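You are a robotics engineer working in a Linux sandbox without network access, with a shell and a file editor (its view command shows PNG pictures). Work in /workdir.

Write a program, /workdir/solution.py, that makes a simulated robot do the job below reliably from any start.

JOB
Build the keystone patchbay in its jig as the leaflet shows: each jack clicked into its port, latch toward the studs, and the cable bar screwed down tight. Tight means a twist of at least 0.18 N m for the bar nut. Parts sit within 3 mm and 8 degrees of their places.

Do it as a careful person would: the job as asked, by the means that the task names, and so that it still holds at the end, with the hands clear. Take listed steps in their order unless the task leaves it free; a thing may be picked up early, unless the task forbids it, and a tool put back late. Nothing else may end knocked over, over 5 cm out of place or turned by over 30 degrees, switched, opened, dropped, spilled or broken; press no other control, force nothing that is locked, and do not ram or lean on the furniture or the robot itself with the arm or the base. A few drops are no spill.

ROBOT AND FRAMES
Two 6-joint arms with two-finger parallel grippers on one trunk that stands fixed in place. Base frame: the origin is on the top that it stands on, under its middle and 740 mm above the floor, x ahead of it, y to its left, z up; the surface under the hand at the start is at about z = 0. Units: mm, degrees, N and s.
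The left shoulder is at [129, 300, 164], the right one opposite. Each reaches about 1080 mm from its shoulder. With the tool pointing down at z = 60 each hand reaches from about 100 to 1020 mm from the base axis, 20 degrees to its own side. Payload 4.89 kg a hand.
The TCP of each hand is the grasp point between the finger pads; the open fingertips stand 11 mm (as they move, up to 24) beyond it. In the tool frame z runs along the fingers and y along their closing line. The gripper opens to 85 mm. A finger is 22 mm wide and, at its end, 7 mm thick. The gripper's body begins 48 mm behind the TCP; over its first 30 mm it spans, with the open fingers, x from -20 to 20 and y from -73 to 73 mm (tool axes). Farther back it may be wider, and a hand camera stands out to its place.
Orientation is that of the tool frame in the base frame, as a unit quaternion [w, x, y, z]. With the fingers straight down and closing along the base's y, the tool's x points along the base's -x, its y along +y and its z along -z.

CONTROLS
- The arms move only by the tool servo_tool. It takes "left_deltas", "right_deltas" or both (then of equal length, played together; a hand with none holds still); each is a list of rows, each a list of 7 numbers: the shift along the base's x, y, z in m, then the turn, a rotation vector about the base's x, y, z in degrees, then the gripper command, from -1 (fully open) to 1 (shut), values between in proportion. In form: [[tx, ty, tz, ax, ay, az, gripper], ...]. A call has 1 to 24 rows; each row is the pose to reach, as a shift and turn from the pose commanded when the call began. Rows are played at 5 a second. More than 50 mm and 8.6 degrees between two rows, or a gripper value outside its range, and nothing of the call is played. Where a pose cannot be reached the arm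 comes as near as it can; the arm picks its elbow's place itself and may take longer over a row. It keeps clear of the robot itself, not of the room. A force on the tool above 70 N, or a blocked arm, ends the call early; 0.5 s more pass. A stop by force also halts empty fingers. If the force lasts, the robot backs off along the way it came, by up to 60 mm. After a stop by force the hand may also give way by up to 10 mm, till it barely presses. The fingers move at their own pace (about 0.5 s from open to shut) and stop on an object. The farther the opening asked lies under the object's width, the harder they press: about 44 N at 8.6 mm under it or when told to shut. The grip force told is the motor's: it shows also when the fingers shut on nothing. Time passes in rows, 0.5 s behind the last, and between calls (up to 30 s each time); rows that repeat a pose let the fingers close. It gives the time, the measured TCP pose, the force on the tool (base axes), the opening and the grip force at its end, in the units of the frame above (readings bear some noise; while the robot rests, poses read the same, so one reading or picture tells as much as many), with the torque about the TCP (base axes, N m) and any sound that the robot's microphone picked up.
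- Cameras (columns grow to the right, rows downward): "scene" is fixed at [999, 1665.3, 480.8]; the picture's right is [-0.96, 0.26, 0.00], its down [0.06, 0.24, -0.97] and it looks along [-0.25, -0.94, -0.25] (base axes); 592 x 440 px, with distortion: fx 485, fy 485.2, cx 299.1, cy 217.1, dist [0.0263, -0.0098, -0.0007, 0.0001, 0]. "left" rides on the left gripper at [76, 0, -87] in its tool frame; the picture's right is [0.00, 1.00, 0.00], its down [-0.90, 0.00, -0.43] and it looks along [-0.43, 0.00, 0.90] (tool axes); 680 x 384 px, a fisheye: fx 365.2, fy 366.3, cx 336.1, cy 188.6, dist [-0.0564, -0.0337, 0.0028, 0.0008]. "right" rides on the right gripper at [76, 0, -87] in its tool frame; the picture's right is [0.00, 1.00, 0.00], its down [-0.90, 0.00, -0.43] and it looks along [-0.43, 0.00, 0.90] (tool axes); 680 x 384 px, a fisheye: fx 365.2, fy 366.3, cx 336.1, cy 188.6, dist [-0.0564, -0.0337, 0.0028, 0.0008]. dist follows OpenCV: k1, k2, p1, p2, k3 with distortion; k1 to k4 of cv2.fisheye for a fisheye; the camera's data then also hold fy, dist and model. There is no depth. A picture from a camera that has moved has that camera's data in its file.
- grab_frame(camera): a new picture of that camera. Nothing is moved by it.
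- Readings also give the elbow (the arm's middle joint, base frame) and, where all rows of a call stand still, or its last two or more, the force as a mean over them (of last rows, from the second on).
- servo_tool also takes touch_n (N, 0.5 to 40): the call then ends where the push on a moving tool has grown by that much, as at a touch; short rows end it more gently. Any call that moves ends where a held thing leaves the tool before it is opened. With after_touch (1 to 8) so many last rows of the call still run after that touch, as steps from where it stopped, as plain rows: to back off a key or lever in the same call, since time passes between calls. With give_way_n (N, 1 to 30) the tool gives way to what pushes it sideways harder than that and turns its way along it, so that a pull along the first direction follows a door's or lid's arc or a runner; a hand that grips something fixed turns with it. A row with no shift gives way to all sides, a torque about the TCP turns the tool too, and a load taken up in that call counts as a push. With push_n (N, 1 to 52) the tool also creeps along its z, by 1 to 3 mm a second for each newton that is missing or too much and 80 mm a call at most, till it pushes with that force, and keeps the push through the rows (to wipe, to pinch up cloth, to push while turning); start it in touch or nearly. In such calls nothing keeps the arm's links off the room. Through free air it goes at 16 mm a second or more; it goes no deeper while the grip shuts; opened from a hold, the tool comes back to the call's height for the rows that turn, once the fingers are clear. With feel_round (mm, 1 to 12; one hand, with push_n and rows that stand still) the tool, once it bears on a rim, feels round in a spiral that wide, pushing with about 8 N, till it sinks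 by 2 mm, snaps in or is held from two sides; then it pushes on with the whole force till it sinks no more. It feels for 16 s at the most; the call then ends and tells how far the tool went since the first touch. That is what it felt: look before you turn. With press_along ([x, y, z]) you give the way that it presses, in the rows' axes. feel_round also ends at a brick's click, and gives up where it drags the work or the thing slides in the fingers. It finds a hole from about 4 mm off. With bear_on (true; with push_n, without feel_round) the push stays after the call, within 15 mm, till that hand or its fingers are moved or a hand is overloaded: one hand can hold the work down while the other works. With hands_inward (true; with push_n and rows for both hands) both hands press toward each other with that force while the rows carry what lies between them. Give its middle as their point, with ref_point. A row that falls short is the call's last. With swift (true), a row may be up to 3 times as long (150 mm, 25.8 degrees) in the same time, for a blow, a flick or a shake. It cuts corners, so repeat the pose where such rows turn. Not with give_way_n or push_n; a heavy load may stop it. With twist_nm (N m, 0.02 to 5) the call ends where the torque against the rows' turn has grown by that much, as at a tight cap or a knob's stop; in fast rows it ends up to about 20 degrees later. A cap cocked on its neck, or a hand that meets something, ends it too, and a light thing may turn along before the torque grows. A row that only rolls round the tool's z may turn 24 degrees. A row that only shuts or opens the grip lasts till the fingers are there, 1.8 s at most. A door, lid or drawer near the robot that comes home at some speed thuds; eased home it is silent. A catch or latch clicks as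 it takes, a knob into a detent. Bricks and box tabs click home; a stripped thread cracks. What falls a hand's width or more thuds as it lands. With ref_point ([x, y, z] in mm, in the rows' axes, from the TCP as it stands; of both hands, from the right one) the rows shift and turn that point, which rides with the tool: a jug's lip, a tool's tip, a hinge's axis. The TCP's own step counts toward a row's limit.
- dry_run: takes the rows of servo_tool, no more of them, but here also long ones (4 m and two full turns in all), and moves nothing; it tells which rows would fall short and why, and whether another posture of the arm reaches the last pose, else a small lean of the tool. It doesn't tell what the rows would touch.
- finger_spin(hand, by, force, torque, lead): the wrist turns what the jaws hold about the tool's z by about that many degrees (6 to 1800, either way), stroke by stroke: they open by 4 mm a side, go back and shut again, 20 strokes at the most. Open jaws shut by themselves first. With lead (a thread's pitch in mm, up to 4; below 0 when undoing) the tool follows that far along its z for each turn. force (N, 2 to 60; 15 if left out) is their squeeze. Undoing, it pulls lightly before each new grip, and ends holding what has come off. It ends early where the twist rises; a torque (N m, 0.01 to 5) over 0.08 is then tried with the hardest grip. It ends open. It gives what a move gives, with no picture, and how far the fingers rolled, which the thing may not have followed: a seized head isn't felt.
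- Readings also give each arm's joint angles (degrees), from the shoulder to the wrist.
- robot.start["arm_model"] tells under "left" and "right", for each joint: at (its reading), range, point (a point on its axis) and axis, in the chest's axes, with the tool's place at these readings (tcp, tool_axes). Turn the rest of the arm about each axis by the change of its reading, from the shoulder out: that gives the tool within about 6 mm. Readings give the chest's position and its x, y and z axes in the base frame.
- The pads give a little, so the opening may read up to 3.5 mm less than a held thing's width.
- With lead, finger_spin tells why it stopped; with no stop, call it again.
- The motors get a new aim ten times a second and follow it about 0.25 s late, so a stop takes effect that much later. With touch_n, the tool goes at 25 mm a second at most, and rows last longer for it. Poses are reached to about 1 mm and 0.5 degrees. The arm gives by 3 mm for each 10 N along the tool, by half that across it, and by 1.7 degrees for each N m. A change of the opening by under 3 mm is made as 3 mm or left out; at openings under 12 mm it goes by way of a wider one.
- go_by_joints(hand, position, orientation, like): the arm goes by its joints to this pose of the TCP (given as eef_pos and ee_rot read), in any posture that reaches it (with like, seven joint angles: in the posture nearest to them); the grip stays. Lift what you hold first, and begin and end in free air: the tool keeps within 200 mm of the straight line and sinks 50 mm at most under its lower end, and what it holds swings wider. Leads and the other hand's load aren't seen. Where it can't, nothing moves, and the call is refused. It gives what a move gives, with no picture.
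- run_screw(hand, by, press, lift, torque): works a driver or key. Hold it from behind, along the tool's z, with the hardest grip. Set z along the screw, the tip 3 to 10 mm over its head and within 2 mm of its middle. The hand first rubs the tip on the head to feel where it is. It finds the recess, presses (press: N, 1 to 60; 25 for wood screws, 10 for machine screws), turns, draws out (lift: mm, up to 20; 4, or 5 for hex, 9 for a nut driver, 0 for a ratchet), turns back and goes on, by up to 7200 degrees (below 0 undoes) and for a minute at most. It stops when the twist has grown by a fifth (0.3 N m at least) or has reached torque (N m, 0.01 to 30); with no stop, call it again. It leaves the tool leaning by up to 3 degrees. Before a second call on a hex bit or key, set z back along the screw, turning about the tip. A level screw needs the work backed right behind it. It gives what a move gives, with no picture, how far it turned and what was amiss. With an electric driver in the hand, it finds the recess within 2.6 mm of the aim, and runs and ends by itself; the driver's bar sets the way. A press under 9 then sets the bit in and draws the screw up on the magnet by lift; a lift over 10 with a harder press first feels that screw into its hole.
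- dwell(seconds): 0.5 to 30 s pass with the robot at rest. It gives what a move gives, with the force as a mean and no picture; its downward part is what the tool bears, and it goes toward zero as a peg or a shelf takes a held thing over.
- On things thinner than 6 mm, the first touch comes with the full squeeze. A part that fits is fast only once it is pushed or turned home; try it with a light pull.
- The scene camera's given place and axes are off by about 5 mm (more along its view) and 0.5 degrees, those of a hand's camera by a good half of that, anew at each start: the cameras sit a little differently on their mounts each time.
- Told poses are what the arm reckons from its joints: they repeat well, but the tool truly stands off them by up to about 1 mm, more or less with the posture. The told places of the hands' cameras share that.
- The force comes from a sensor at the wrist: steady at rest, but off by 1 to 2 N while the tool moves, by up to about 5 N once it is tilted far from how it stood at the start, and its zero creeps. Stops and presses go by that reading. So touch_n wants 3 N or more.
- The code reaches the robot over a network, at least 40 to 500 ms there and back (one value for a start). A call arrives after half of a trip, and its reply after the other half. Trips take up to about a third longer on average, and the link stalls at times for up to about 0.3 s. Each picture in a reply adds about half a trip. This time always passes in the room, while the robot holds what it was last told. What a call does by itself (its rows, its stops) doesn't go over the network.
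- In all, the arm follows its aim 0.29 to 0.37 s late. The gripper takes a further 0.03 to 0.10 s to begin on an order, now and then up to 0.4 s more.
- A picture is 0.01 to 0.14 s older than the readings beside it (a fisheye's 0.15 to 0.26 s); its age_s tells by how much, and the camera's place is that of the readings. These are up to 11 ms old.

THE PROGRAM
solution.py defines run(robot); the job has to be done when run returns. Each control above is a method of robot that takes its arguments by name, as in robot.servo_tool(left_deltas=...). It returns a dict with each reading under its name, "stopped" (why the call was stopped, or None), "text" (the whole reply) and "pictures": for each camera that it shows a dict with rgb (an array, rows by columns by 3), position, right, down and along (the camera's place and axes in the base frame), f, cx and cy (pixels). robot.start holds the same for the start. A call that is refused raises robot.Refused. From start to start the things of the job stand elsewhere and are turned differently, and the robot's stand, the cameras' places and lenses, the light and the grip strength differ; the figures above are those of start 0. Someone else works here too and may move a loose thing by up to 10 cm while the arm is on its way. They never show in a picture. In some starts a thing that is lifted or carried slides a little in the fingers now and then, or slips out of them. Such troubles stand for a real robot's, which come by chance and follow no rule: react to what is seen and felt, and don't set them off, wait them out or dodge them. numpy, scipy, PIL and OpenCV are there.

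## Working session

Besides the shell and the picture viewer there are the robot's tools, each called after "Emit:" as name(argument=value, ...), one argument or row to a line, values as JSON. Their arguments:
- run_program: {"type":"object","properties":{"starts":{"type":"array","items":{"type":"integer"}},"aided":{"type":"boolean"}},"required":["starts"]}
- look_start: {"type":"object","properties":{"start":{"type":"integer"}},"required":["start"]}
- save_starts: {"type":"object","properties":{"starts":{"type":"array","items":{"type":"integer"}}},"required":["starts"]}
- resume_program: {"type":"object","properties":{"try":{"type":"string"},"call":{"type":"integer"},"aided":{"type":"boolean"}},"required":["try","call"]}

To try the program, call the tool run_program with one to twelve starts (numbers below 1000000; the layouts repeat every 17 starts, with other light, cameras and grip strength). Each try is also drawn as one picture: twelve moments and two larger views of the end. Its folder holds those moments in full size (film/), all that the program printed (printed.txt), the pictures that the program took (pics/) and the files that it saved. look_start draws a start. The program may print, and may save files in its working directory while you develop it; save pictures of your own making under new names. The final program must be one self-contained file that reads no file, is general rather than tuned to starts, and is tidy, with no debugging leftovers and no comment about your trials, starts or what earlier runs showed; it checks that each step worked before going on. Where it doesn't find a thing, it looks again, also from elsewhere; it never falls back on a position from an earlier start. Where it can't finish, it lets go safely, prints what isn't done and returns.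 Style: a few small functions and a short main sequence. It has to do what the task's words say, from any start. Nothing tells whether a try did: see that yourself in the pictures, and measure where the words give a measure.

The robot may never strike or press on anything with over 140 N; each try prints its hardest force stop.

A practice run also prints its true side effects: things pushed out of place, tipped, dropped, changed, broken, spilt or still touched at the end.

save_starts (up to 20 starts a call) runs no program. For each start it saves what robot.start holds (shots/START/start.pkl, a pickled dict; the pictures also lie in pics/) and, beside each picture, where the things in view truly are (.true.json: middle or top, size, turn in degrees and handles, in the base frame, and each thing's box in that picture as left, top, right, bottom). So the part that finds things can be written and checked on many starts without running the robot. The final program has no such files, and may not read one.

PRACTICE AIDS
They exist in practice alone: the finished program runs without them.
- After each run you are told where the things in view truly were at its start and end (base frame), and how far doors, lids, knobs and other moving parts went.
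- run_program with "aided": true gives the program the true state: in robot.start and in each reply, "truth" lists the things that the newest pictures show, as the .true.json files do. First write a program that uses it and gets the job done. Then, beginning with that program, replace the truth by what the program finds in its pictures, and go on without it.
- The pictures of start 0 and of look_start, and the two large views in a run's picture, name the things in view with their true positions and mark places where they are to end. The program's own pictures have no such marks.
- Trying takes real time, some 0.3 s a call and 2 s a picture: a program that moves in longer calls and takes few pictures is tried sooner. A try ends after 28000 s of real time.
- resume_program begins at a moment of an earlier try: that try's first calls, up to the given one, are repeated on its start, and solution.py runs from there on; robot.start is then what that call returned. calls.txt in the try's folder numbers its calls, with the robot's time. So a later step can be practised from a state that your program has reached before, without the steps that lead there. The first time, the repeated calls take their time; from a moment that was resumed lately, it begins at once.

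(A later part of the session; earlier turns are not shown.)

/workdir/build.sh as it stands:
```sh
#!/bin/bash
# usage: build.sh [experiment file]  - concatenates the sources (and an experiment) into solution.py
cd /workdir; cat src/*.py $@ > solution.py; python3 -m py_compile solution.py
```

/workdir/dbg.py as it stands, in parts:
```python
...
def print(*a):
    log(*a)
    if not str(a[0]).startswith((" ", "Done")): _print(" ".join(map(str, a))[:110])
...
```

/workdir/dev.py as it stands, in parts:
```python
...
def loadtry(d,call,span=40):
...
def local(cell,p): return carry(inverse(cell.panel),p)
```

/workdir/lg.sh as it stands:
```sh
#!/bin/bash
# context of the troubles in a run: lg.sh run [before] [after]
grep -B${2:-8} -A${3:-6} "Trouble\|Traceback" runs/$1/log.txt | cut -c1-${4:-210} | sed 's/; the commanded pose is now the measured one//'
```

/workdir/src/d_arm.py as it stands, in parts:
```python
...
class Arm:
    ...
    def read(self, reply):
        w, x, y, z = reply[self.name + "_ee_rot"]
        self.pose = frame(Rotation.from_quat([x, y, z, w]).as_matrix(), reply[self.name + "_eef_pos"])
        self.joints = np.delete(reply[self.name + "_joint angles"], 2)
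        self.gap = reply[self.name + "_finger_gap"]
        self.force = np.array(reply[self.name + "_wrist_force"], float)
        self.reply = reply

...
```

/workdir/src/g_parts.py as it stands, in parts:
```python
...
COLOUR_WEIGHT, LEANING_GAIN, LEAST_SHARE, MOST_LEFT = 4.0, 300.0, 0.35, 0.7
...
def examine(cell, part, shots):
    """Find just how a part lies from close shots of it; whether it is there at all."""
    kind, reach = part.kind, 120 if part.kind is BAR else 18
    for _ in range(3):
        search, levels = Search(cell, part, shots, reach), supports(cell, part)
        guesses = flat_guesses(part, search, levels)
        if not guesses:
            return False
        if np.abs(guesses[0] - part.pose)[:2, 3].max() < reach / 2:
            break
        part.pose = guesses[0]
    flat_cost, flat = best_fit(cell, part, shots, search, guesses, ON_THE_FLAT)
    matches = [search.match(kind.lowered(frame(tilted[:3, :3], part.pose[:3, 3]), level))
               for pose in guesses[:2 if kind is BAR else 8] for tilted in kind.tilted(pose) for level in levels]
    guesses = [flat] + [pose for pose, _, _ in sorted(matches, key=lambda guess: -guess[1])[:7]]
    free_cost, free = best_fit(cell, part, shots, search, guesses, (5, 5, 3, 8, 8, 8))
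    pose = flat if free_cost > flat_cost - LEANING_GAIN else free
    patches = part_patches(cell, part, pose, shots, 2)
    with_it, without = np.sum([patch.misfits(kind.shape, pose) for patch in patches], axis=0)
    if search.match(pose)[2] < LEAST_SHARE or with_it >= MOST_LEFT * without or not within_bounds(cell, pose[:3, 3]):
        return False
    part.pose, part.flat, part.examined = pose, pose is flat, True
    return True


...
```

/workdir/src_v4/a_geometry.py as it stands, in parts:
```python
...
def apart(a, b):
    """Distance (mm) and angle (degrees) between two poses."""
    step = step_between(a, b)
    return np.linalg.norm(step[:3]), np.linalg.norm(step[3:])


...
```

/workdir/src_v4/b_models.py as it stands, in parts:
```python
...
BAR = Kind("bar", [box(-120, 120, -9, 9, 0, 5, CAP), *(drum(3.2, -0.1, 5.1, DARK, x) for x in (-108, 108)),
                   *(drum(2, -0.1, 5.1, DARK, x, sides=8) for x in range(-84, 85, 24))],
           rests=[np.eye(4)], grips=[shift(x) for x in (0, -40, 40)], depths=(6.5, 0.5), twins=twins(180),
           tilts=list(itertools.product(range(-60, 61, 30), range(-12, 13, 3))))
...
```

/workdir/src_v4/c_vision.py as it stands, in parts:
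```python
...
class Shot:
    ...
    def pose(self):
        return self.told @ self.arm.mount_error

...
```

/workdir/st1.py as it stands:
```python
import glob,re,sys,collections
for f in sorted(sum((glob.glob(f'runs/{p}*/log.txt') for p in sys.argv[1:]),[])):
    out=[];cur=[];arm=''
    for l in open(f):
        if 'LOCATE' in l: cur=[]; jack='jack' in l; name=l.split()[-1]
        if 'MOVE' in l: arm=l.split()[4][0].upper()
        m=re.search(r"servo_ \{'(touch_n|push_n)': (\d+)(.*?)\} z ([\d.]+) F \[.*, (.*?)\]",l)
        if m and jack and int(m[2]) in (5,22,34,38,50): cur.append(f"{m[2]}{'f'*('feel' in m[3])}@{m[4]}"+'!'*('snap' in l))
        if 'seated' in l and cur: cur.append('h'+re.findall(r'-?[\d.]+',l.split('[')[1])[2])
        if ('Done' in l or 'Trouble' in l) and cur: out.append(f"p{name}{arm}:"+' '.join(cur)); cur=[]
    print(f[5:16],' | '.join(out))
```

```bash
cd /workdir; for s in 47 48 50 54 56 57 59; do echo "=== $s"; ./lg.sh 043_start$s 7 4 200; done
```

```text
=== 47
 627   1230    servo_ {'touch_n': 6} z 44.9 F [0.8, 1.2, -0.6] Tz 0.02 gap 34.5 
 633   1239    servo_ {'touch_n': 4} z 33.4 F [0.7, 0.5, -0.4] Tz 0.01 gap 17.9 touch
 635   1242  LOCATE the cable bar on the spacers
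 641   1248  examine white True [45.2 71.5  9.2] LEANING 
 641   1248  MOVE white right [45.2 71.5  9.2] -> [90.  72.  10.9] lean 0 0 width 18.0 CRAMPED
 645   1282  seen_at [ 0.6  0.4  0.   0.  -0.  -0. ] 
 647   1288    servo_ {'touch_n': 6} z 36.2 F [1.0, 1.0, 0.7] Tz 0.01 gap 26.5 
 650   1292  Trouble with the cable bar on the spacers: the white bar is not in the fingers as it should be.
 650   1292  LOCATE the cable bar on the spacers
 656   1298  examine white True [45.1 71.4  9.6] LEANING 
 656   1298  MOVE white left [45.1 71.4  9.6] -> [90.  72.  11.5] lean 2 2 width 18.0 CRAMPED
 664   1346  seen_at [ 1.1 -0.3  0.  -0.   0.   0. ] 
 666   1351    servo_ {'touch_n': 6} z 37.1 F [-0.1, -0.3, -0.1] Tz 0.0 gap 26.5 
 669   1355  Trouble with the cable bar on the spacers: the white bar is not in the fingers as it should be.
 669   1355  LOCATE the cable bar on the spacers
 675   1361  examine white True [44.7 70.6 10.6] flat 
 675   1361  MOVE white left [44.7 70.6 10.6] -> seat lean 0 0 width 18.0 
 679   1393  seen_at [ 0.5 -0.9 -0.   0.  -0.   0.2] 
=== 48
  81    170    servo_ {'touch_n': 6} z 35.0 F [-1.2, -2.3, -0.6] Tz -0.36 gap 40.6 
  87    182    servo_ {'touch_n': 4} z 45.1 F [1.1, 0.6, -0.4] Tz 0.06 gap 25.0 touch
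  89    186  LOCATE the blue jack in port 1
  95    193  examine blue True [-90.   72.2  23.7] flat 
  95    193  MOVE blue right [-90.   72.2  23.7] -> seat lean 0 0 width 24.6 
 103    215  seen_at [-0.8  0.4  0.  -0.   0.  -0.2] 
 105    220    servo_ {'touch_n': 6} z 46.7 F [0.4, 0.2, 0.2] Tz 0.0 gap 40.6 
 108    225  Trouble with the blue jack in port 1: the blue jack is not in the fingers as it should be.
 108    225  LOCATE the blue jack in port 1
 114    232  examine blue False [-89.7  71.   23.7] flat 
 120    241  spotted [('white', 0, 130, 0.0), ('blue', 96, -77, 0.97), ('yellow', 328, 72, 0.96), ('white', -323, 59, 0.95), ('orange', 206, 31, 0.91), ('white', -325, 396, 0.56), ('steel', 23, 164, 0
 126    250  examine blue True [ 4.2 48.7 16.1] flat 
=== 50
 360    664    servo_ {'touch_n': 22} z 48.9 F [-0.9, 4.0, -3.4] Tz 0.01 gap 25.0 touch heard: snap
 362    667  Done: the green jack in port 8.
 362    667  LOCATE the red jack in port 6
 372    690  examine red True [-291.2  114.3   16.1] flat 
 372    690  MOVE red left [-291.2  114.3   16.1] -> [-90.   72.   23.7] lean 45 45 width 24.6 
 376    697  seen_at [ 0.4 -0.3  0.  -0.   0.  -0.4] 
 378    702    servo_ {'touch_n': 6} z 34.4 F [-1.1, -0.5, -0.7] Tz 0.09 gap 40.3 
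 381    706  Trouble with the red jack in port 6: the red jack is not in the fingers as it should be.
 381    706  LOCATE the red jack in port 6
 387    714  examine red False [-291.3  114.9   16.1] flat 
 393    722  spotted [('white', 0, 130, 0.0), ('yellow', 88, 208, 0.98), ('yellow', 390, 42, 0.96), ('steel', -91, -79, 0.8), ('white', -263, 220, 0.95), ('red', -197, 115, 0.95), ('steel', -270, -78,
 399    732  examine red True [-199.1  114.4   16.1] flat 
=== 54
 180    377  Done: the blue jack in port 2.
 180    377  LOCATE the orange jack in port 3
 187    392  examine orange True [ 17.8 -90.3  16.1] flat 
 187    392  MOVE orange left [ 17.8 -90.3  16.1] -> [-90.  -66.   16.1] lean 30 30 width 24.6 
 191    410  seen_at [-0.4 -0.5 -0.  -0.  -0.   1.2] 
 193    416    servo_ {'touch_n': 6} z 35.8 F [-1.5, 0.2, 1.3] Tz 0.04 gap 40.9 
 197    421    servo_ {} z 92.7 F [-1.4, -0.5, 1.2] Tz -0.05 gap 0.0 stopped in row 3 (left hand): the held thing left the tool
 199    424  Trouble with the orange jack in port 3: the left arm did not get through: stopped in row 3 (left hand): the held thing left the tool.
 199    424  LOCATE the orange jack in port 3
 205    431  examine orange False [-25.4 -83.3  16.5] flat 
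 211    442  spotted [('white', 0, 130, 0.0), ('red', -166, 196, 0.98), ('green', 321, 130, 0.96), ('yellow', 391, -29, 0.96), ('white', -283, 340, 0.57), ('orange', 86, 82, 0.96), ('steel', -147, 0, 
 222    469  examine orange True [  70.  -106.3   13.8] LEANING 
--
 251    548  seen_at [ 0.5  1.   0.  -0.   0.  -0.1] 
 253    553    servo_ {'touch_n': 6} z 36.3 F [-1.5, -0.5, 1.2] Tz -0.11 gap 40.9 
 259    562    servo_ {'touch_n': 4} z 37.4 F [-1.0, -0.6, 1.9] Tz -0.09 gap 23.1 touch
 261    566  LOCATE the orange jack in port 3
 267    574  examine orange True [ 1.5 71.4 16.1] flat 
 267    574  MOVE orange left [ 1.5 71.4 16.1] -> [-90.  -66.   23.7] lean 30 60 width 24.6 
 271    584  seen_at [ 5.3 -7.4  0.  -0.   0.  12. ] 
 271    584  Trouble with the orange jack in port 3: the orange jack is no longer where it was.
 271    584  LOCATE the orange jack in port 3
 277    594  examine orange False [ 3.  80.4 16.1] flat 
 283    604  spotted [('white', 0, 130, 0.0), ('yellow', 391, -29, 0.96), ('white', -283, 340, 0.57), ('steel', -252, -19, 0.84), ('orange', -53, 69, 0.95), ('white', -83, 93, 0.95), ('orange', 87, 82
 289    615  examine white True [-85.3  95.2  16.1] flat 
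=== 56
 326    706    servo_ {'touch_n': 5} z 54.0 F [-0.1, 0.3, 1.2] Tz 0.02 gap 24.8 touch
 327    709    servo_ {'touch_n': 22} z 47.9 F [-3.1, 1.8, 1.8] Tz 0.01 gap 24.8 touch heard: snap
 329    713  Done: the orange jack in port 7.
 329    713  LOCATE the green jack in port 4
 335    723  examine green True [ 91.2 -89.3  16.1] flat 
 335    723  MOVE green right [ 91.2 -89.3  16.1] -> [180.   72.   23.7] lean 30 60 width 24.6 
 340    748  seen_at [ 0.1 -0.2  0.   0.  -0.   0.4] 
 341    750  Trouble with the green jack in port 4: the right arm did not get through: it fell short.
 341    750  LOCATE the green jack in port 4
 347    757  examine green True [360.1 126.   11.1] flat 
 347    757  MOVE green right [360.1 126.   11.1] -> [-45.   72.   23.7] lean 38 45 width 16.2 
 351    768  seen_at [-0.5  0.7 -0.   0.  -0.   0.7] 
--
 528   1152  seen_at [-0.1 -0.3 -0.  -0.   0.   0.2] 
 530   1158    servo_ {'touch_n': 6} z 46.4 F [0.4, -1.4, 1.6] Tz 0.02 gap 41.6 
 532   1159  held gap 24.8 
 532   1159  seen_at [-0.   0.2  0.   0.  -0.   1.5] 
 536   1164  held gap 24.3 
 536   1164  seen_at [ 0.8  0.9 -0.  -0.   0.   5.8] 
 541   1173    servo_ {'touch_n': 4} z 46.3 F [-0.1, -0.8, 2.2] Tz 0.0 gap 24.3 touch
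 543   1177  Trouble with the white jack in port 5: the white jack has slid in the fingers.
 543   1177  LOCATE the white jack in port 5
 549   1184  examine white True [-91.6  76.6  23.7] flat 
 549   1184  MOVE white right [-91.6  76.6  23.7] -> seat lean 0 0 width 24.6 
 553   1192  seen_at [-0.3 -0.2 -0.  -0.   0.   0.4] 
=== 57
 112    216    servo_ {'touch_n': 22} z 46.9 F [0.2, 0.0, 1.4] Tz 0.02 gap 24.9 touch heard: snap
 114    219  Done: the blue jack in port 1.
 114    219  LOCATE the blue jack in port 2
 120    226  examine blue True [-83.8 185.1  16.2] flat 
 120    226  MOVE blue left [-83.8 185.1  16.2] -> [-45.  190.   23.7] lean 45 45 width 24.6 
 125    238  seen_at [ 0.3 -0.9  0.  -0.  -0.  -0.7] 
 127    242    servo_ {'touch_n': 6} z 35.0 F [-1.7, 2.2, -0.1] Tz 0.02 gap 41.2 
 130    247  Trouble with the blue jack in port 2: the blue jack is not in the fingers as it should be.
 130    247  LOCATE the blue jack in port 2
 136    256  examine blue False [-83.  186.4  16.3] flat 
 142    264  spotted [('white', 0, 130, 0.0), ('yellow', 137, 186, 0.98), ('green', 10, -72, 0.97), ('green', 314, 195, 0.96), ('yellow', 289, 44, 0.92), ('orange', -37, 96, 0.95), ('red', -127, 88, 0
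 148    273  examine white True [-202.3  212.3   16.2] flat 
=== 59
 148    313    servo_ {'touch_n': 6} z 28.0 F [0.5, -0.7, 0.3] Tz -0.01 gap 40.4 
 154    324    servo_ {'touch_n': 4} z 35.6 F [0.7, 0.1, 1.2] Tz 0.02 gap 24.8 touch
 156    327  LOCATE the blue jack in port 2
 162    334  examine blue True [-44.3  72.6  16.1] flat 
 162    334  MOVE blue left [-44.3  72.6  16.1] -> [-45.  190.   23.7] lean 45 45 width 24.6 
 166    344  seen_at [0.2 0.6 0.  0.  0.  0.1] 
 168    348    servo_ {'touch_n': 6} z 35.0 F [-0.3, 0.7, 0.6] Tz 0.02 gap 40.8 
 171    354  Trouble with the blue jack in port 2: the blue jack is not in the fingers as it should be.
 171    354  LOCATE the blue jack in port 2
 177    361  examine blue False [-44.4  72.6  16.2] flat 
 183    370  spotted [('white', 0, 130, 0.0), ('white', -242, 97, 0.97), ('green', 230, 130, 0.97), ('yellow', 279, 115, 0.97), ('green', 277, -70, 0.96), ('orange', 139, 86, 0.94), ('steel', -110, -5
 189    379  examine red True [-174.7   56.9   16.1] flat 
```

```bash
cd /workdir; ls runs/043_start47 runs/043_start47/film; python3 -c "
from PIL import Image
im=Image.open('runs/043_start47/film.png'); print(im.size)"
```

```text
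runs/043_start47:
calls.txt
data.pkl
film
film.png
log.txt
pics
printed.txt
solution.py

runs/043_start47/film:
00_0s.png
01_43s.png
02_107s.png
03_183s.png
04_262s.png
05_424s.png
06_589s.png
07_903s.png
08_1060s.png
09_1240s.png
10_1552s.png
11_1752s.png
(1280, 1000)
```

```bash
cd /workdir; awk '$1>=600 && $1<=700' runs/043_start47/log.txt | cut -c1-200; echo; awk '$1>=329 && $1<=420' runs/043_start56/log.txt | cut -c1-200; echo;  awk '$1>=199 && $1<=330' runs/043_start54/log.txt | cut -c1-200
```

```text
 600   1173  seen_at [-0.1  0.1  0.  -0.   0.   0. ] 
 602   1178    servo_ {'touch_n': 6} z 49.5 F [1.1, 0.4, -0.3] Tz 0.01 gap 29.9 
 604   1179  held gap 13.6 
 604   1179  seen_at [-0.5  0.2  0.  -0.   0.  -0. ] 
 608   1183  held gap 13.6 
 608   1183  seen_at [-0.6 -0.2 -0.  -0.  -0.  -0. ] 
 608   1183  panel [-0.   0.1  0.  -0.   0.  -0.1]
 611   1188    servo_ {'touch_n': 7} z 96.7 F [0.9, 0.7, -0.7] Tz 0.01 gap 13.6 
 612   1191    servo_ {'touch_n': 10} z 58.8 F [0.6, -1.2, 6.7] Tz 0.02 gap 13.6 
 615   1194  panel [ 0.1  0.1  0.   0.   0.  -0. ]
 615   1194  Done: the spacer on stud 2.
 615   1194  LOCATE the cable bar on the spacers
 621   1201  examine white True [  2.1 130.8  21.3] LEANING 
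 621   1201  MOVE white right [  2.1 130.8  21.3] -> [45.  72.  10.6] lean 1 0 width 18.0 
 625   1225  seen_at [ 0.6  0.3  0.   0.  -0.  -0.1] 
 627   1230    servo_ {'touch_n': 6} z 44.9 F [0.8, 1.2, -0.6] Tz 0.02 gap 34.5 
 633   1239    servo_ {'touch_n': 4} z 33.4 F [0.7, 0.5, -0.4] Tz 0.01 gap 17.9 touch
 635   1242  LOCATE the cable bar on the spacers
 641   1248  examine white True [45.2 71.5  9.2] LEANING 
 641   1248  MOVE white right [45.2 71.5  9.2] -> [90.  72.  10.9] lean 0 0 width 18.0 CRAMPED
 645   1282  seen_at [ 0.6  0.4  0.   0.  -0.  -0. ] 
 647   1288    servo_ {'touch_n': 6} z 36.2 F [1.0, 1.0, 0.7] Tz 0.01 gap 26.5 
 650   1292  Trouble with the cable bar on the spacers: the white bar is not in the fingers as it should be.
 650   1292  LOCATE the cable bar on the spacers
 656   1298  examine white True [45.1 71.4  9.6] LEANING 
 656   1298  MOVE white left [45.1 71.4  9.6] -> [90.  72.  11.5] lean 2 2 width 18.0 CRAMPED
 664   1346  seen_at [ 1.1 -0.3  0.  -0.   0.   0. ] 
 666   1351    servo_ {'touch_n': 6} z 37.1 F [-0.1, -0.3, -0.1] Tz 0.0 gap 26.5 
 669   1355  Trouble with the cable bar on the spacers: the white bar is not in the fingers as it should be.
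 669   1355  LOCATE the cable bar on the spacers
 675   1361  examine white True [44.7 70.6 10.6] flat 
 675   1361  MOVE white left [44.7 70.6 10.6] -> seat lean 0 0 width 18.0 
 679   1393  seen_at [ 0.5 -0.9 -0.   0.  -0.   0.2] 
 681   1398    servo_ {'touch_n': 6} z 33.8 F [-0.4, -0.4, -0.3] Tz -0.02 gap 34.5 
 683   1399  held gap 17.9 
 683   1399  seen_at [ 0.9  0.7  0.  -0.   0.   0.5] 
 687   1404  held gap 17.9 
 687   1404  seen_at [ 0.5  0.1 -0.   0.  -0.   0.1] 
 687   1404  panel [ 2.5 -1.6 -0.   0.  -0.   0.2]
 690   1409    servo_ {'touch_n': 7} z 80.9 F [-0.7, -0.2, -0.8] Tz -0.06 gap 17.9 
 691   1411    servo_ {'touch_n': 10} z 78.3 F [-0.2, 0.6, 0.7] Tz -0.07 gap 17.9 touch
 694   1414  panel [ 2.  -0.9 -0.  -0.   0.  -0.1]
 694   1414  Done: the cable bar on the spacers.
 694   1414  LOCATE the nut on stud 1

 329    713  Done: the orange jack in port 7.
 329    713  LOCATE the green jack in port 4
 335    723  examine green True [ 91.2 -89.3  16.1] flat 
 335    723  MOVE green right [ 91.2 -89.3  16.1] -> [180.   72.   23.7] lean 30 60 width 24.6 
 340    748  seen_at [ 0.1 -0.2  0.   0.  -0.   0.4] 
 341    750  Trouble with the green jack in port 4: the right arm did not get through: it fell short.
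 341    750  LOCATE the green jack in port 4
 347    757  examine green True [360.1 126.   11.1] flat 
 347    757  MOVE green right [360.1 126.   11.1] -> [-45.   72.   23.7] lean 38 45 width 16.2 
 351    768  seen_at [-0.5  0.7 -0.   0.  -0.   0.7] 
 353    773    servo_ {'touch_n': 6} z 32.9 F [-0.3, 0.3, 2.5] Tz 0.0 gap 32.1 
 359    786    servo_ {'touch_n': 4} z 42.6 F [-0.8, -0.7, 2.1] Tz 0.05 gap 16.7 touch
 361    789  LOCATE the green jack in port 4
 367    798  examine green True [-45.2  72.5  23.7] flat 
 367    798  MOVE green right [-45.2  72.5  23.7] -> seat lean 0 0 width 24.6 
 371    803  seen_at [ 0.3  0.2  0.  -0.  -0.  -0. ] 
 373    809    servo_ {'touch_n': 6} z 47.3 F [0.3, -0.4, 0.9] Tz 0.02 gap 40.5 
 375    811  held gap 24.8 
 375    811  seen_at [ 0.3 -0.1 -0.   0.  -0.   0.9] 
 379    818  held gap 24.8 
 379    818  seen_at [-0.2 -0.1 -0.   0.  -0.   0.6] 
 379    818  panel [ 2.  -0.4 -0.  -0.   0.  -0. ]
 382    823    servo_ {'touch_n': 5} z 56.8 F [-1.3, -0.7, 0.9] Tz 0.03 gap 24.8 touch
 383    826    servo_ {'touch_n': 22} z 48.3 F [-0.3, -0.6, 2.0] Tz 0.01 gap 24.8 touch heard: snap
 385    830  Done: the green jack in port 4.
 385    830  LOCATE the green jack in port 8
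 391    840  examine green True [ 91.4 -89.3  16.1] flat 
 391    840  MOVE green left [ 91.4 -89.3  16.1] -> [135.   72.   23.7] lean 45 45 width 24.6 
 399    872  seen_at [-0.1  0.4  0.   0.   0.  -0.5] 
 401    878    servo_ {'touch_n': 6} z 34.8 F [-0.6, -0.9, 0.8] Tz -0.07 gap 40.8 
 407    892    servo_ {'touch_n': 4} z 45.1 F [-2.3, 0.9, 2.3] Tz -0.17 gap 24.8 touch
 409    896  LOCATE the green jack in port 8
 415    905  examine green True [136.2  72.4  23.8] flat 
 415    905  MOVE green right [136.2  72.4  23.8] -> seat lean 0 0 width 24.6 

 199    424  Trouble with the orange jack in port 3: the left arm did not get through: stopped in row 3 (left hand): the held thing left the tool; the commanded pose is now the measured one.
 199    424  LOCATE the orange jack in port 3
 205    431  examine orange False [-25.4 -83.3  16.5] flat 
 211    442  spotted [('white', 0, 130, 0.0), ('red', -166, 196, 0.98), ('green', 321, 130, 0.96), ('yellow', 391, -29, 0.96), ('white', -283, 340, 0.57), ('orange', 86, 82, 0.96), ('steel', -147, 0, 
 222    469  examine orange True [  70.  -106.3   13.8] LEANING 
 222    469  MOVE orange left [  70.  -106.3   13.8] -> [ -0.  -66.   21.7] lean 52 52 width 31.4 CRAMPED
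 230    496  seen_at [ 0.5  2.3  0.  -0.  -0.  -1.4] 
 232    501    servo_ {'touch_n': 6} z 31.4 F [-1.9, 0.7, 1.3] Tz 0.19 gap 39.2 
 238    511    servo_ {'touch_n': 4} z 39.4 F [-0.9, 1.3, 0.9] Tz 0.29 gap 31.8 touch
 240    514  LOCATE the orange jack in port 3
 246    522  examine orange True [ -5.6 -59.6  16.1] flat 
 246    522  MOVE orange left [ -5.6 -59.6  16.1] -> [-0.  72.  16.1] lean 30 30 width 24.6 
 251    548  seen_at [ 0.5  1.   0.  -0.   0.  -0.1] 
 253    553    servo_ {'touch_n': 6} z 36.3 F [-1.5, -0.5, 1.2] Tz -0.11 gap 40.9 
 259    562    servo_ {'touch_n': 4} z 37.4 F [-1.0, -0.6, 1.9] Tz -0.09 gap 23.1 touch
 261    566  LOCATE the orange jack in port 3
 267    574  examine orange True [ 1.5 71.4 16.1] flat 
 267    574  MOVE orange left [ 1.5 71.4 16.1] -> [-90.  -66.   23.7] lean 30 60 width 24.6 
 271    584  seen_at [ 5.3 -7.4  0.  -0.   0.  12. ] 
 271    584  Trouble with the orange jack in port 3: the orange jack is no longer where it was.
 271    584  LOCATE the orange jack in port 3
 277    594  examine orange False [ 3.  80.4 16.1] flat 
 283    604  spotted [('white', 0, 130, 0.0), ('yellow', 391, -29, 0.96), ('white', -283, 340, 0.57), ('steel', -252, -19, 0.84), ('orange', -53, 69, 0.95), ('white', -83, 93, 0.95), ('orange', 87, 82
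 289    615  examine white True [-85.3  95.2  16.1] flat 
 289    615  examine orange True [-53.6  66.8  16.1] flat 
 289    615  MOVE orange left [-53.6  66.8  16.1] -> [-90.  -66.   16.1] lean 0 0 width 31.4 
 293    636  seen_at [-0.3  0.3 -0.  -0.   0.   0.2] 
 295    641    servo_ {'touch_n': 6} z 35.6 F [-0.2, 0.5, 0.4] Tz 0.02 gap 47.2 
 301    651    servo_ {'touch_n': 4} z 35.4 F [0.0, 0.4, 0.9] Tz 0.01 gap 31.5 touch
 303    654  LOCATE the orange jack in port 3
 309    662  examine orange True [-89.9 -65.8  16.1] flat 
 309    662  MOVE orange left [-89.9 -65.8  16.1] -> [-90.  -66.   23.7] lean 30 60 width 24.6 
 314    678  seen_at [ 0.2  0.8  0.  -0.  -0.   0.5] 
 316    684    servo_ {'touch_n': 6} z 36.0 F [0.4, 1.0, -0.1] Tz -0.03 gap 39.9 
 322    697    servo_ {'touch_n': 4} z 39.9 F [-0.5, 1.4, 0.3] Tz 0.25 gap 24.8 touch
 324    700  LOCATE the orange jack in port 3
 330    709  examine orange True [-90.2 -66.4  23.6] flat 
 330    709  MOVE orange left [-90.2 -66.4  23.6] -> seat lean 0 0 width 24.6 
```

View /workdir/runs/043_start47/film.png

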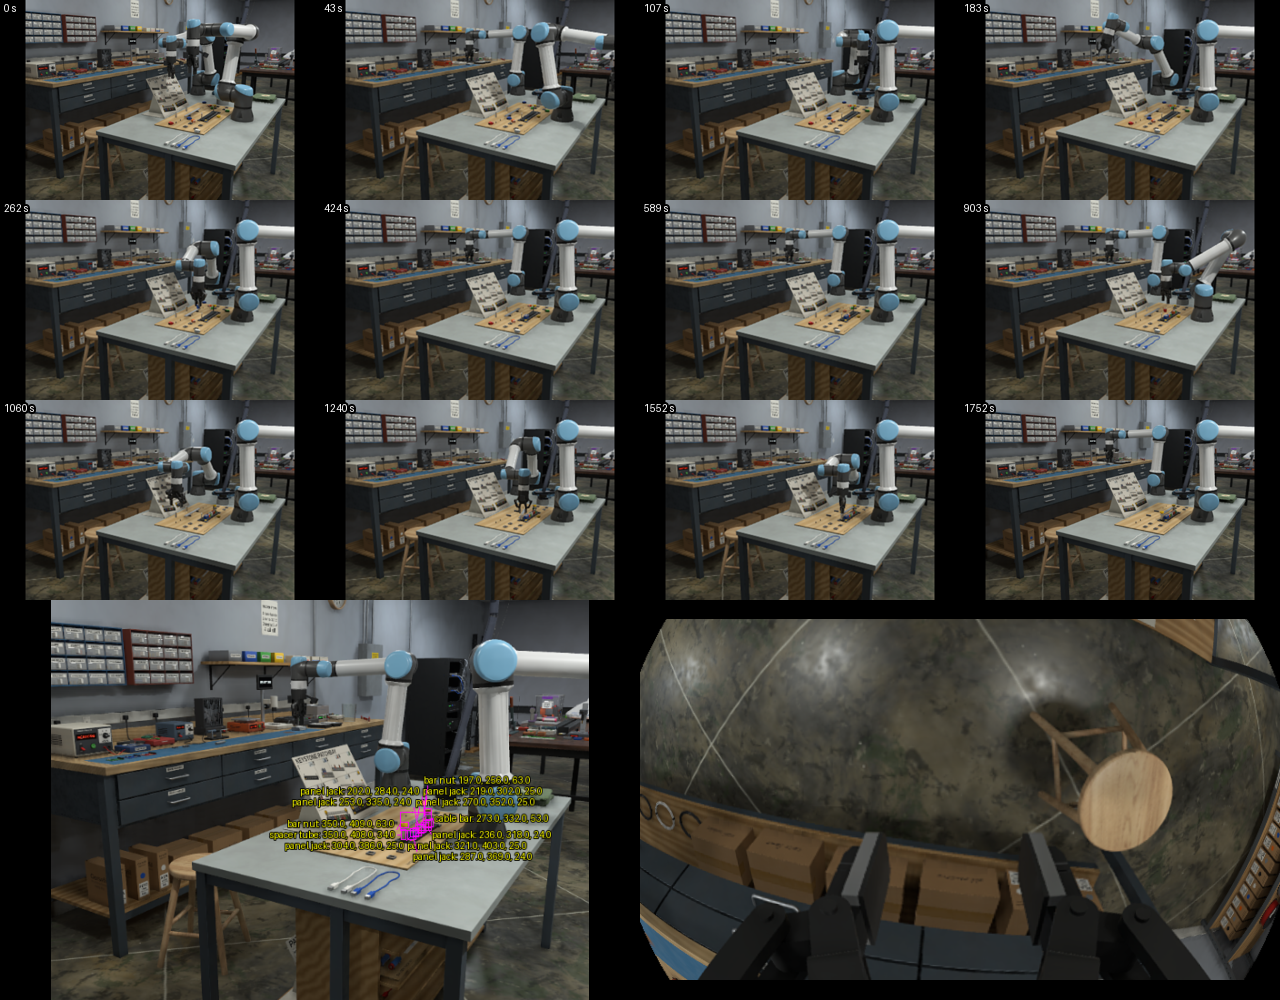

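```bash
cd /workdir; grep -oh "heard: .*" runs/03[03]*/log.txt runs/043*/log.txt | sort | uniq -c; grep -h "LEANING" runs/03[03]*/log.txt runs/043*/log.txt | grep True | cut -c1-120; python3 st1.py 043 | tr '|' '\n' | grep -v "22@[0-9.]*!" | cut -c1-150; grep -h "finger {" runs/043*/log.txt | cut -c90-260 | head -8
```

```text
    163 heard: snap
     20 heard: thud
1233   2747  examine green True [ 9.2 33.4 18. ] LEANING | panel jack true-est [ 2.8 -2.9  2. ] tilt 87 est 89
1243   2780  examine green True [ 9.7 37.7 18.8] LEANING | panel jack true-est [0.2 0.4 1.2] tilt 87 est 87
1485   3407  examine red True [-353.8  127.2   10.2] LEANING | panel jack true-est [1.1 1.1 0.6] tilt 106 est 108
1919   4440  examine white True [ -0.2 132.4  22. ] LEANING | cable bar true-est [ 0.1 -0.7  1. ] tilt 0 est 1
 560   1222  examine white True [ 8.6 -4.8 28.2] LEANING 
 566   1238  examine white True [10.2 -4.7 27.2] LEANING 
 515   1033  examine red True [-349.9  -17.9   12.4] LEANING 
 379    722  examine green True [348.3  47.   12.7] LEANING 
 122    248  examine blue True [-345.8    6.8   15.2] LEANING 
 621   1201  examine white True [  2.1 130.8  21.3] LEANING 
 641   1248  examine white True [45.2 71.5  9.2] LEANING 
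 656   1298  examine white True [45.1 71.4  9.6] LEANING 
 297    589  examine orange True [208.   33.2  18.2] LEANING 
 222    469  examine orange True [  70.  -106.3   13.8] LEANING 
 437    893  examine red True [-353.3  131.2   10.9] LEANING 
 p5R:5@55.9 22@55.0 34f@46.7!
043_start49 p1L:5@54.3 22@50.0 38@47.1! 
 p6R:5@54.4 22@48.5 38@47.3! 
 p2L:5@53.8 22@49.8 38@46.3! 
 p6R:5@53.7 22@48.8 38@46.6! 
 p2L:5@54.0 22@50.8 38@40.9! 
 p2L:5@54.2 22@50.8 38@41.8! 
.0} z 83.0 F [0.9, 1.3, -1.2] Tz 0.02 gap 36.1 the twist at the wrist rose to the torque asked for
.0} z 86.6 F [0.3, 1.2, -1.0] Tz 0.0 gap 36.1 the twist at the wrist rose to the torque asked for
0} z 82.4 F [0.5, 0.1, -1.1] Tz 0.02 gap 37.1 the twist at the wrist rose to the torque asked for
.0} z 91.1 F [-0.4, 0.0, 0.7] Tz 0.0 gap 37.1 the twist at the wrist rose to the torque asked for
0} z 82.7 F [-0.4, -0.2, -0.7] Tz 0.01 gap 37.9 the twist at the wrist rose to the torque asked for
.0} z 82.7 F [0.0, -0.8, 1.4] Tz -0.01 gap 37.2 the twist at the wrist rose to the torque asked for
0} z 81.9 F [-0.4, -0.7, 0.4] Tz -0.01 gap 35.8 the twist at the wrist rose to the torque asked for
.0} z 81.7 F [0.2, 0.4, 0.6] Tz 0.01 gap 35.8 the twist at the wrist rose to the torque asked for
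```

```bash
cd /workdir; cat src/a_geometry.py src/c_vision.py; tail -n 5 src/b_models.py; cat drops.py inj.py
```

```text
import collections
import contextlib
import functools
import itertools

import cv2
import numpy as np
from scipy import linalg, ndimage
from scipy.sparse import csgraph
from scipy.spatial.transform import Rotation

X, Y, Z = np.eye(3)


# ---------------------------------------------------------------- frames

def unit(v):
    return v / np.linalg.norm(v, axis=-1, keepdims=True)


def frame(axes=np.eye(3), origin=(0, 0, 0)):
    pose = np.eye(4)
    pose[:3, :3], pose[:3, 3] = axes, origin
    return pose


def shift(x=0.0, y=0.0, z=0.0):
    return frame(origin=(x, y, z))


def turn(axis, degrees=1.0):
    return frame(cv2.Rodrigues(np.radians(np.asarray(axis, float) * degrees))[0])


def inverse(pose):
    return frame(pose[:3, :3].T, -pose[:3, :3].T @ pose[:3, 3])


def carry(pose, points):
    return np.asarray(points) @ pose[:3, :3].T + pose[:3, 3]


def nudged(pose, step):
    """The pose after a shift (mm) and a turn about its own origin (degrees), both in base axes."""
    return frame(turn(step[3:])[:3, :3] @ pose[:3, :3], pose[:3, 3] + step[:3])


def step_between(start, goal):
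    spin = Rotation.from_matrix(goal[:3, :3] @ start[:3, :3].T).as_rotvec(degrees=True)
    return np.r_[goal[:3, 3] - start[:3, 3], spin]


def apart(a, b):
    """Distance (mm) and angle (degrees) between two poses."""
    step = step_between(a, b)
    return np.linalg.norm(step[:3]), np.linalg.norm(step[3:])


def heading(v):
    return np.degrees(np.arctan2(v[1], v[0]))


# ---------------------------------------------------------------- shapes

BODY, CAP, DARK, OTHER = range(4)


class Piece:
    """A convex solid between two polygons."""

    def __init__(self, bottom, top, paint=OTHER):
        self.corners, self.paint = np.vstack([bottom, top]), paint
        self.middle = self.corners.mean(0)
        self.radius = np.linalg.norm(self.corners - self.middle, axis=1).max()
        normals = np.vstack([np.cross(np.roll(bottom, -1, 0) - bottom, top - bottom),
                             [np.cross(ring[1] - ring[0], ring[2] - ring[0]) for ring in (bottom, top)]])
        anchors = np.vstack([bottom, bottom[0], top[0]])
        self.normals = unit(normals * np.sign((normals * (anchors - self.middle)).sum(1))[:, None])
        self.offsets = (self.normals * anchors).sum(1)


def oblong(x0, x1, y0, y1, z):
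    return np.array([[x0, y0, z], [x1, y0, z], [x1, y1, z], [x0, y1, z]], float)


def box(x0, x1, y0, y1, z0, z1, paint=OTHER):
    return Piece(oblong(x0, x1, y0, y1, z0), oblong(x0, x1, y0, y1, z1), paint)


def drum(radius, z0, z1, paint=OTHER, x=0.0, y=0.0, sides=12):
    angles = np.arange(sides) * 2 * np.pi / sides
    reach = radius * 2 / (1 + np.cos(np.pi / sides))
    ring = np.c_[x + reach * np.cos(angles), y + reach * np.sin(angles), np.zeros(sides)]
    return Piece(ring + z0 * Z, ring + z1 * Z, paint)


# ---------------------------------------------------------------- pictures

class Shot:
    """One picture of a hand camera, with the true camera pose as far as it is known."""

    def __init__(self, picture, arm, rods):
        self.lens, self.arm, self.gap = picture, arm, arm.gap
        self.rgb = picture["rgb"].astype(np.float32)
        axes = np.array([picture["right"], picture["down"], picture["along"]], float).T
        self.told = frame(Rotation.from_matrix(axes).as_matrix(), picture["position"])
        self.tool = self.told @ inverse(CAMERA_MOUNT)
        self.blockers = np.vstack([placed(hand_balls(round(self.gap)), self.tool) + (0, 0, 0, 3), rod_balls(rods)])

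    @property
    def pose(self):
        return self.told @ self.arm.mount_error

    def project(self, points):
        x, y, z = np.moveaxis(carry(inverse(self.pose), points), -1, 0)
        radius = np.maximum(np.hypot(x, y), 1e-9)
        angle = np.minimum(np.arctan2(radius, z), 1.15)
        bent = angle * np.polyval([*self.lens["dist"][::-1], 1], angle ** 2) / radius
        return np.stack([self.lens["cx"] + self.lens["f"] * x * bent,
                         self.lens["cy"] + self.lens["fy"] * y * bent], -1).astype(np.float32)

    def sample(self, points, blur=0.0):
        """The colours at a grid of points, and which of them lie in the picture."""
        pixels = self.project(points)
        size = np.array(self.rgb.shape[1::-1])
        inside = ((pixels > 1) & (pixels < size - 2)).all(-1)
        inside &= np.linalg.norm(pixels - size / 2, axis=-1) < 0.48 * size[0]
        rgb = cv2.GaussianBlur(self.rgb, (0, 0), blur) if blur > 0.3 else self.rgb
        return cv2.remap(rgb, pixels, None, cv2.INTER_LINEAR, borderMode=cv2.BORDER_REPLICATE), inside

    def top_view(self, points):
        """The colours at a grid of points, and which of them are in the picture and not behind the robot."""
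        rgb, inside = self.sample(points)
        toward, radius = self.blockers[:, :3] - self.pose[:3, 3], self.blockers[:, 3]
        tangent = np.sqrt(np.maximum((toward ** 2).sum(1) - radius ** 2, 0))
        hidden = unit(points[::4, ::4] - self.pose[:3, 3]) @ toward[tangent > radius].T > tangent[tangent > radius]
        return rgb, inside & (cv2.resize(hidden.any(-1).astype(np.float32), inside.shape[::-1]) == 0)


def cast(eye, rays, shape, pose):
    """Depth, face number and paint of what each ray hits first on a shape."""
    start, ways = carry(inverse(pose), eye), (pose[:3, :3].T @ rays.T).astype(np.float32)
    depth = np.full(len(rays), np.inf, np.float32)
    face, paint = np.zeros(len(rays), int), np.full(len(rays), OTHER)
    for number, piece in enumerate(shape):
        toward = (piece.middle - start).astype(np.float32)
        least = np.sqrt(toward @ toward - piece.radius ** 2) if toward @ toward > piece.radius ** 2 else -np.inf
        near = np.flatnonzero(toward @ ways > least)
        room = (piece.offsets - piece.normals @ start).astype(np.float32)
        if not len(near) or room.min() >= 0:
            continue
        rate = (piece.normals / (room[:, None] + 1e-9)).astype(np.float32) @ ways[:, near]
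        front = np.flatnonzero(room < 0)
        enter = rate[front].min(0)
        hit = (enter > np.maximum(rate[room >= 0].max(0), 1e-9)) & (enter * depth[near] > 1)
        near = near[hit]
        depth[near], paint[near] = 1 / enter[hit], piece.paint
        face[near] = 32 * number + front[rate[front][:, hit].argmin(0)]
    return depth, face, paint


class Patch:
    """A window of a shot, redrawn as a pinhole picture about a point, to compare shapes with."""

    def __init__(self, shot, centre, size, scale, scene=(), right=None):
        self.eye, self.scale = shot.pose[:3, 3], scale
        along = unit(centre - self.eye)
        down = unit(np.cross(along, shot.pose[:3, 0] if right is None else right))
        self.axes = np.array([np.cross(down, along), down, along]).T
        self.range = np.linalg.norm(centre - self.eye)
        self.focal = scale * self.range
        width, height = (int(side * scale) for side in size)
        self.size = height, width
        rows, columns = np.mgrid[:height, :width]
        self.grid = np.stack([columns - (width - 1) / 2, rows - (height - 1) / 2, 0 * rows + self.focal], -1)
        zoom = self.focal / shot.lens["f"]
        self.rgb, self.inside = shot.sample(self.eye + self.grid @ self.axes.T, 0.6 / zoom)
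        self.blur = np.hypot(LENS_BLUR * zoom, 0.7)
        dither = np.stack([(columns * 0.755 + rows * 0.57) % 1, (columns * 0.57 + rows * 0.755 + 0.5) % 1,
                           0 * rows + 0.5], -1) - 0.5
        self.rays = unit((self.grid + dither).reshape(-1, 3) @ self.axes.T)
        self.depth, self.face = np.full(len(self.rays), 1e4, np.float32), np.zeros(len(self.rays), int)
        for number, (shape, pose) in enumerate([(finger_shape(shot.gap), shot.tool), *scene]):
            depth, face, _ = cast(self.eye, self.rays, shape, pose)
            nearer = depth < self.depth
            self.depth[nearer], self.face[nearer] = depth[nearer], face[nearer] + 4096 * (number + 1)

    def draw(self, shape, pose):
        """Depth (infinite off the shape), face number and paint per pixel, with the scene around it."""
        depth, face, paint = cast(self.eye, self.rays, shape, pose)
        seen = depth < self.depth + 3
        maps = np.where(seen, depth, np.inf), np.where(seen, face + 1, self.face), np.where(seen, paint, OTHER)
        return [m.reshape(self.size) for m in maps]

    def shade(self, face):
        """The picture that fits best if the colour varies smoothly within each face."""
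        _, face = np.unique(face, return_inverse=True)
        face, cell = face.reshape(self.size), max(2.5 * self.scale, 3)
        rows, columns = np.mgrid[:self.size[0], :self.size[1]] / cell + 1
        high, wide = int(rows.max()) + 3, int(columns.max()) + 3
        slot = ((face * high + (rows + 0.5).astype(int)) * wide + (columns + 0.5).astype(int)).ravel()
        rim = cv2.morphologyEx(face.astype(np.float32), cv2.MORPH_GRADIENT, np.ones((3, 3))) > 0
        weight = (np.exp(-5 * cv2.GaussianBlur(rim.astype(np.float32), (0, 0), self.blur)) * self.inside).ravel()

        def gather(values):
            sums = np.bincount(slot, weight * values, (face.max() + 1) * high * wide).reshape(-1, high, wide)
            return ndimage.gaussian_filter(sums, (0, 1.2, 1.2), mode="constant", truncate=3)

        total, fitted = gather(1.0) + 1e-6, np.zeros_like(self.rgb)
        lookup = np.stack([columns, rows + face * high], -1).astype(np.float32)
        for _ in range(2):
            rest = (self.rgb - fitted).reshape(-1, 3)
            atlas = np.stack([gather(channel) / total for channel in rest.T], -1).reshape(-1, wide, 3)
            sharp = cv2.remap(atlas.astype(np.float32), lookup, None, cv2.INTER_LINEAR)
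            fitted += cv2.GaussianBlur(sharp, (0, 0), self.blur)
        return fitted

    def misfits(self, shape, pose):
        """The misfit on and about a shape at this pose: with it in the scene, and without it."""
        depth, face, _ = self.draw(shape, pose)
        near = ndimage.binary_dilation(depth < np.inf, iterations=6) & self.inside
        errors = (self.rgb - self.shade(faces) for faces in (face, self.face))
        return [np.log1p((error ** 2).sum(-1) / MISFIT_SCALE ** 2)[near].sum() for error in errors]

    def compare(self, shape, pose):
        """Misfit of the shape at this pose, with its normal equations for a small step of the pose."""
        depth, face, _ = self.draw(shape, pose)
        fitted = self.shade(face)
        error = self.rgb - fitted
        squared = (error ** 2).sum(-1) / MISFIT_SCALE ** 2
        misfit = np.log1p(squared)[self.inside].sum() / self.scale ** 2
        reach = 2 * int(2 * self.blur) + 1
        depth = cv2.erode(np.minimum(depth, 1e4), np.ones((reach, reach)))
        used = (depth < np.minimum(self.depth.reshape(self.size) + 8, 1e4)) & self.inside
        local = unit(self.grid[used]) * depth[used, None]
        d_row, d_column = (g[used] * self.focal / local[:, 2:] for g in np.gradient(fitted, axis=(0, 1)))
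        d_along = -(d_column * local[:, :1] + d_row * local[:, 1:2]) / local[:, 2:]
        by_shift = -np.stack([d_column, d_row, d_along], -1) @ self.axes.T
        lever = local @ self.axes.T + self.eye - pose[:3, 3]
        slope = np.concatenate([by_shift, np.radians(np.cross(lever[:, None], by_shift))], -1).reshape(-1, 6)
        weighted = slope.T * np.repeat(1 / (1 + squared[used] / 4), 3) / (MISFIT_SCALE * self.scale) ** 2
        return misfit, weighted @ slope, weighted @ error[used].ravel()


def holding(give, axes=np.eye(3)):
    """The stiffness that lets a pose give by about so many mm and degrees along and about these axes."""
    both = np.kron(np.eye(2), axes)
    return both @ np.diag(1 / np.square(give)) @ both.T


def refine(shape, start, patches, stiffness, rounds=12):
    """The pose near start at which a shape fits the patches best, and the misfit there."""
    pose = start
    for _ in range(rounds):
        misfit, normal, pull = map(sum, zip(*(patch.compare(shape, pose) for patch in patches)))
        step = 1.3 * np.linalg.solve(normal + stiffness, pull - stiffness @ step_between(start, pose))
        pose = nudged(pose, step)
        if np.abs(step).max() < 0.06:
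            break
    return pose, misfit
            + [drum(2.7, PANEL_TOP, STUD_TOP, OTHER, *stud, 6) for stud in STUDS]
            + [box(-121, -102.6, -24.2, -11.7, 15, PANEL_TOP + 0.2)])


PANEL = panel_shape()
CHANCE = dict(jack=0.3, spacer=0.6, bar=0.6, nut=0.6)

NAMES = {"jack": "panel jack", "spacer": "spacer tube", "nut": "bar nut", "bar": "cable bar"}
INJ = dict(n=collections.Counter(), rng=None)
_take = take
def take(cell, move):
    _take(cell, move)
    tag, arm = STATE["marks"][-1]["tag"], move.arm
    rng = INJ["rng"] = INJ["rng"] or np.random.default_rng(int(abs(move.start[:3, 3].sum()) * 1000))
    if INJ["n"][tag] >= 2 or rng.random() > CHANCE[move.part.kind.name]: return
    INJ["n"][tag] += 1
    a, b = (shift(z=HOVER) @ p @ arm.grasp for p in (move.start, move.end))
    arm.rise(HOVER)
    for t in (min(rng.uniform(-0.1, 1.4), 1), 1, 0):
        try: cell.go(arm, nudged(a, step_between(a, b) * max(t, 0) + np.r_[rng.normal(0, 8, 2), rng.uniform(0, 50), rng.normal(0, 4, 3)])); break
        except Trouble as e:
            if "left the tool" in str(e): raise
    at = loc(cell, arm.held()); arm.grip(arm.gap + 14); arm.grip(0); cell.shoot(arm)
    raise Trouble(f"INJECTED at {at.round()}")
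_locate2 = locate
def locate(cell, seat):
    part = _locate2(cell, seat)
    T = [t for t in STATE["truth"] if t["name"] == NAMES[seat.kind.name]]
    if not T or min(np.linalg.norm(t["centre"] - part.pose[:3, 3]) for t in T) > 4: log("Trouble FALSE FIND", part, loc(cell, part.pose))
    return part
def build(cell, to_do):
    for seat in to_do[:]:
        if install(cell, seat): print(f"Done: {seat.name}."); to_do.remove(seat)
        elif seat.kind is not JACK: break
    cell.park(cell.arms[0])
```

```bash
cd /workdir; grep -H "thud" runs/033*/log.txt runs/043*/log.txt | cut -c1-220; python3 - <<'EOF'
p='src/g_parts.py'; s=open(p).read()
s=s.replace("    pose = flat if free_cost > flat_cost - LEANING_GAIN else free\n","    pose = free if free_cost < flat_cost - LEANING_GAIN and max(apart(flat, free)) > 3 else flat\n")
open(p,'w').write(s)
EOF
./build.sh; cat dev.py; cat > s6.py <<'EOF'
from dev import *
for call,a,b in ((615,618,621),(635,638,641),(650,653,656)):
    cell,S=loadtry('runs/043_start47',call,span=8)
    ks=sorted(k for k in S if k>call)[:2]
    part=[p for p in cell.parts if p.kind is BAR][0]; part.examined=False
    print(ks, examine(cell,part,[S[k] for k in ks]), part.flat, local(cell,part.pose[:3,3]))
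EOF
OMP_NUM_THREADS=1 python3 s6.py
```

```text
import os, glob, pickle, json, time
exec(''.join(open(f).read() for f in sorted(glob.glob('/workdir/src/*.py'))))
from PIL import Image
import cam
np.set_printoptions(suppress=True,precision=2,linewidth=200)
class FakeArm:
    def __init__(s): s.gap=85.; s.mount_error=np.eye(4)
def tile(ims,cols,out,zoom=1):
    ims=[cv2.resize(np.clip(m,0,255).astype(np.uint8),None,fx=zoom,fy=zoom,interpolation=cv2.INTER_CUBIC) if zoom!=1 else np.clip(m,0,255).astype(np.uint8) for m in ims]
    h=max(m.shape[0] for m in ims); w=max(m.shape[1] for m in ims)
    W=np.zeros((h*((len(ims)+cols-1)//cols),w*cols,3),np.uint8)
    for i,m in enumerate(ims): W[(i//cols)*h:(i//cols)*h+m.shape[0],(i%cols)*w:(i%cols)*w+m.shape[1]]=m if m.ndim==3 else m[...,None]
    Image.fromarray(W).save(out)
def loadshot(f,A):
    d=pickle.load(open(f,'rb')); A.gap=d['gap']; return Shot(d['lens'],A,TRUNK)
def adj(s,P):
    R=s.pose[:3,:3]; lever=P[:3,3]-s.pose[:3,3]
    J=np.zeros((6,12)); J[:,:6]=np.eye(6); J[:3,6:9]=-R; J[3:,9:]=-R; J[:3,9:]=np.radians(np.cross(lever,R.T)).T
    return J
def fitdims(D,keys,model,P,ps,gain=1.3,h=.3):
    def res(d):
        S=model(d); return np.concatenate([((p.rgb-p.shade(p.draw(S,Q)[1]))*p.inside[...,None]).ravel() for p,Q in zip(ps,P)])
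    r=res(D); w=1/(1+(r/20)**2); J=np.array([(res(dict(D,**{k:D[k]+h}))-res(dict(D,**{k:D[k]-h})))/(2*h) for k in keys])
    d=-np.linalg.solve((J*w)@J.T+1e3*np.eye(len(J)),(J*w)@r)
    for k,v in zip(keys,d): D[k]=round(float(D[k]+gain*np.clip(v,-.7,.7)),2)
def outline(p,S,J,gain=1.3,z=2):
    f=p.draw(S,J)[1]; im=cv2.resize(np.clip(p.rgb*gain,0,255),None,fx=z,fy=z,interpolation=cv2.INTER_CUBIC)
    f=cv2.resize(cv2.medianBlur(f.astype(np.float32),3),None,fx=z,fy=z,interpolation=cv2.INTER_NEAREST)
    e=np.zeros(f.shape,bool); e[1:]|=f[1:]!=f[:-1]; e[:,1:]|=f[:,1:]!=f[:,:-1]; im[e]=im[e]*.4+np.array([0,255,0])*.6; return im
def big(im,z=2): return cv2.resize(np.clip(im,0,255),None,fx=z,fy=z,interpolation=cv2.INTER_CUBIC)
class FakeRobot:
    class Refused(Exception): pass
    def __init__(s):
        s.start=pickle.load(open('/workdir/shots/0/start.pkl','rb'))
def loadrun(d):
    P,T,_,_,out=pickle.load(open(d+'/data.pkl','rb')); cell=Cell(FakeRobot()); arms={a.name:a for a in cell.arms}; S={}
    for k,v in out.items():
        for n,j in v['joints']: arms[n].joints=j
        arms[v['name']].gap=v['gap']; S[k]=Shot(v['lens'],arms[v['name']],TRUNK+[r for a in cell.arms for r in a.skeleton(a.joints)[1][:6]]); S[k].joints=v['joints']
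    cell.panel=P
    return cell,P,T,S
def ortho(s,P,z=17,res=1,xs=(-520,520),ys=(-200,300)):
    g=np.stack(np.meshgrid(np.arange(*xs,res),np.arange(*ys,res)[::-1],[z]),-1)[:,:,0]
    rgb,ins=s.sample(carry(P,g)); return rgb*ins[...,None]
def loadcal(r):
    cell,P,T,S=loadrun(r); C=pickle.load(open('/workdir/cal.pkl','rb'))
    for a in cell.arms: a.mount_error,cell.panel,a.wood=C[r,a.name]
    return cell,P,T,S
RUNS=sorted(glob.glob('runs/01[89]_*'))
KINDN={k.name:k for k in (JACK,NUT,SPACER,BAR)}
def restore(cell,m):
    cell.panel=m['panel']; cell.arms.sort(key=lambda a:m['order'].index(a.name)); cell.parts=[]
    for a in cell.arms: a.mount_error,a.wood,a.aim,a.opening,a.tare=m['arms'][a.name]
    for n,c,pose,score,ex,flat,fit in m['parts']:
        p=Part(KINDN[n],c,pose,score); p.examined,p.flat,p.fitted=ex,flat,fit; cell.parts.append(p)
def loadtry(d,call,span=40):
    shots,marks=pickle.load(open(d+'/data.pkl','rb')); cell=Cell(FakeRobot()); restore(cell,([m for m in marks if m['call']<=call] or marks)[-1 if marks[0]['call']<=call else 0]); arms={a.name:a for a in cell.arms}; S={}
    files=sorted((f for f in glob.glob(d+'/pics/*.png') if '/000_' not in f),key=lambda f:int(os.path.basename(f).split('_')[0]))
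    for v,f in zip(shots[::-1],files[::-1]):
        assert v['name'] in f
        if abs(v['call']-call)>span: continue
        for n,j in v['joints']: arms[n].joints=j
        arms[v['name']].gap=v['gap']; s=S[v['call']]=Shot(dict(v['lens'],rgb=np.array(Image.open(f).convert('RGB'))),arms[v['name']],TRUNK+[r for a in cell.arms for r in a.skeleton(a.joints)[1][:6]]); s.v=v
    for v in shots:
        if v['call']<=call:
            for n,j in v['joints']: arms[n].joints=j
    return cell,S
def local(cell,p): return carry(inverse(cell.panel),p)
[618, 621] True True [  2.2  130.5   22.63]
[638, 641] True True [45.42 71.22 10.64]
[653, 656] True True [45.07 71.71 10.64]
```

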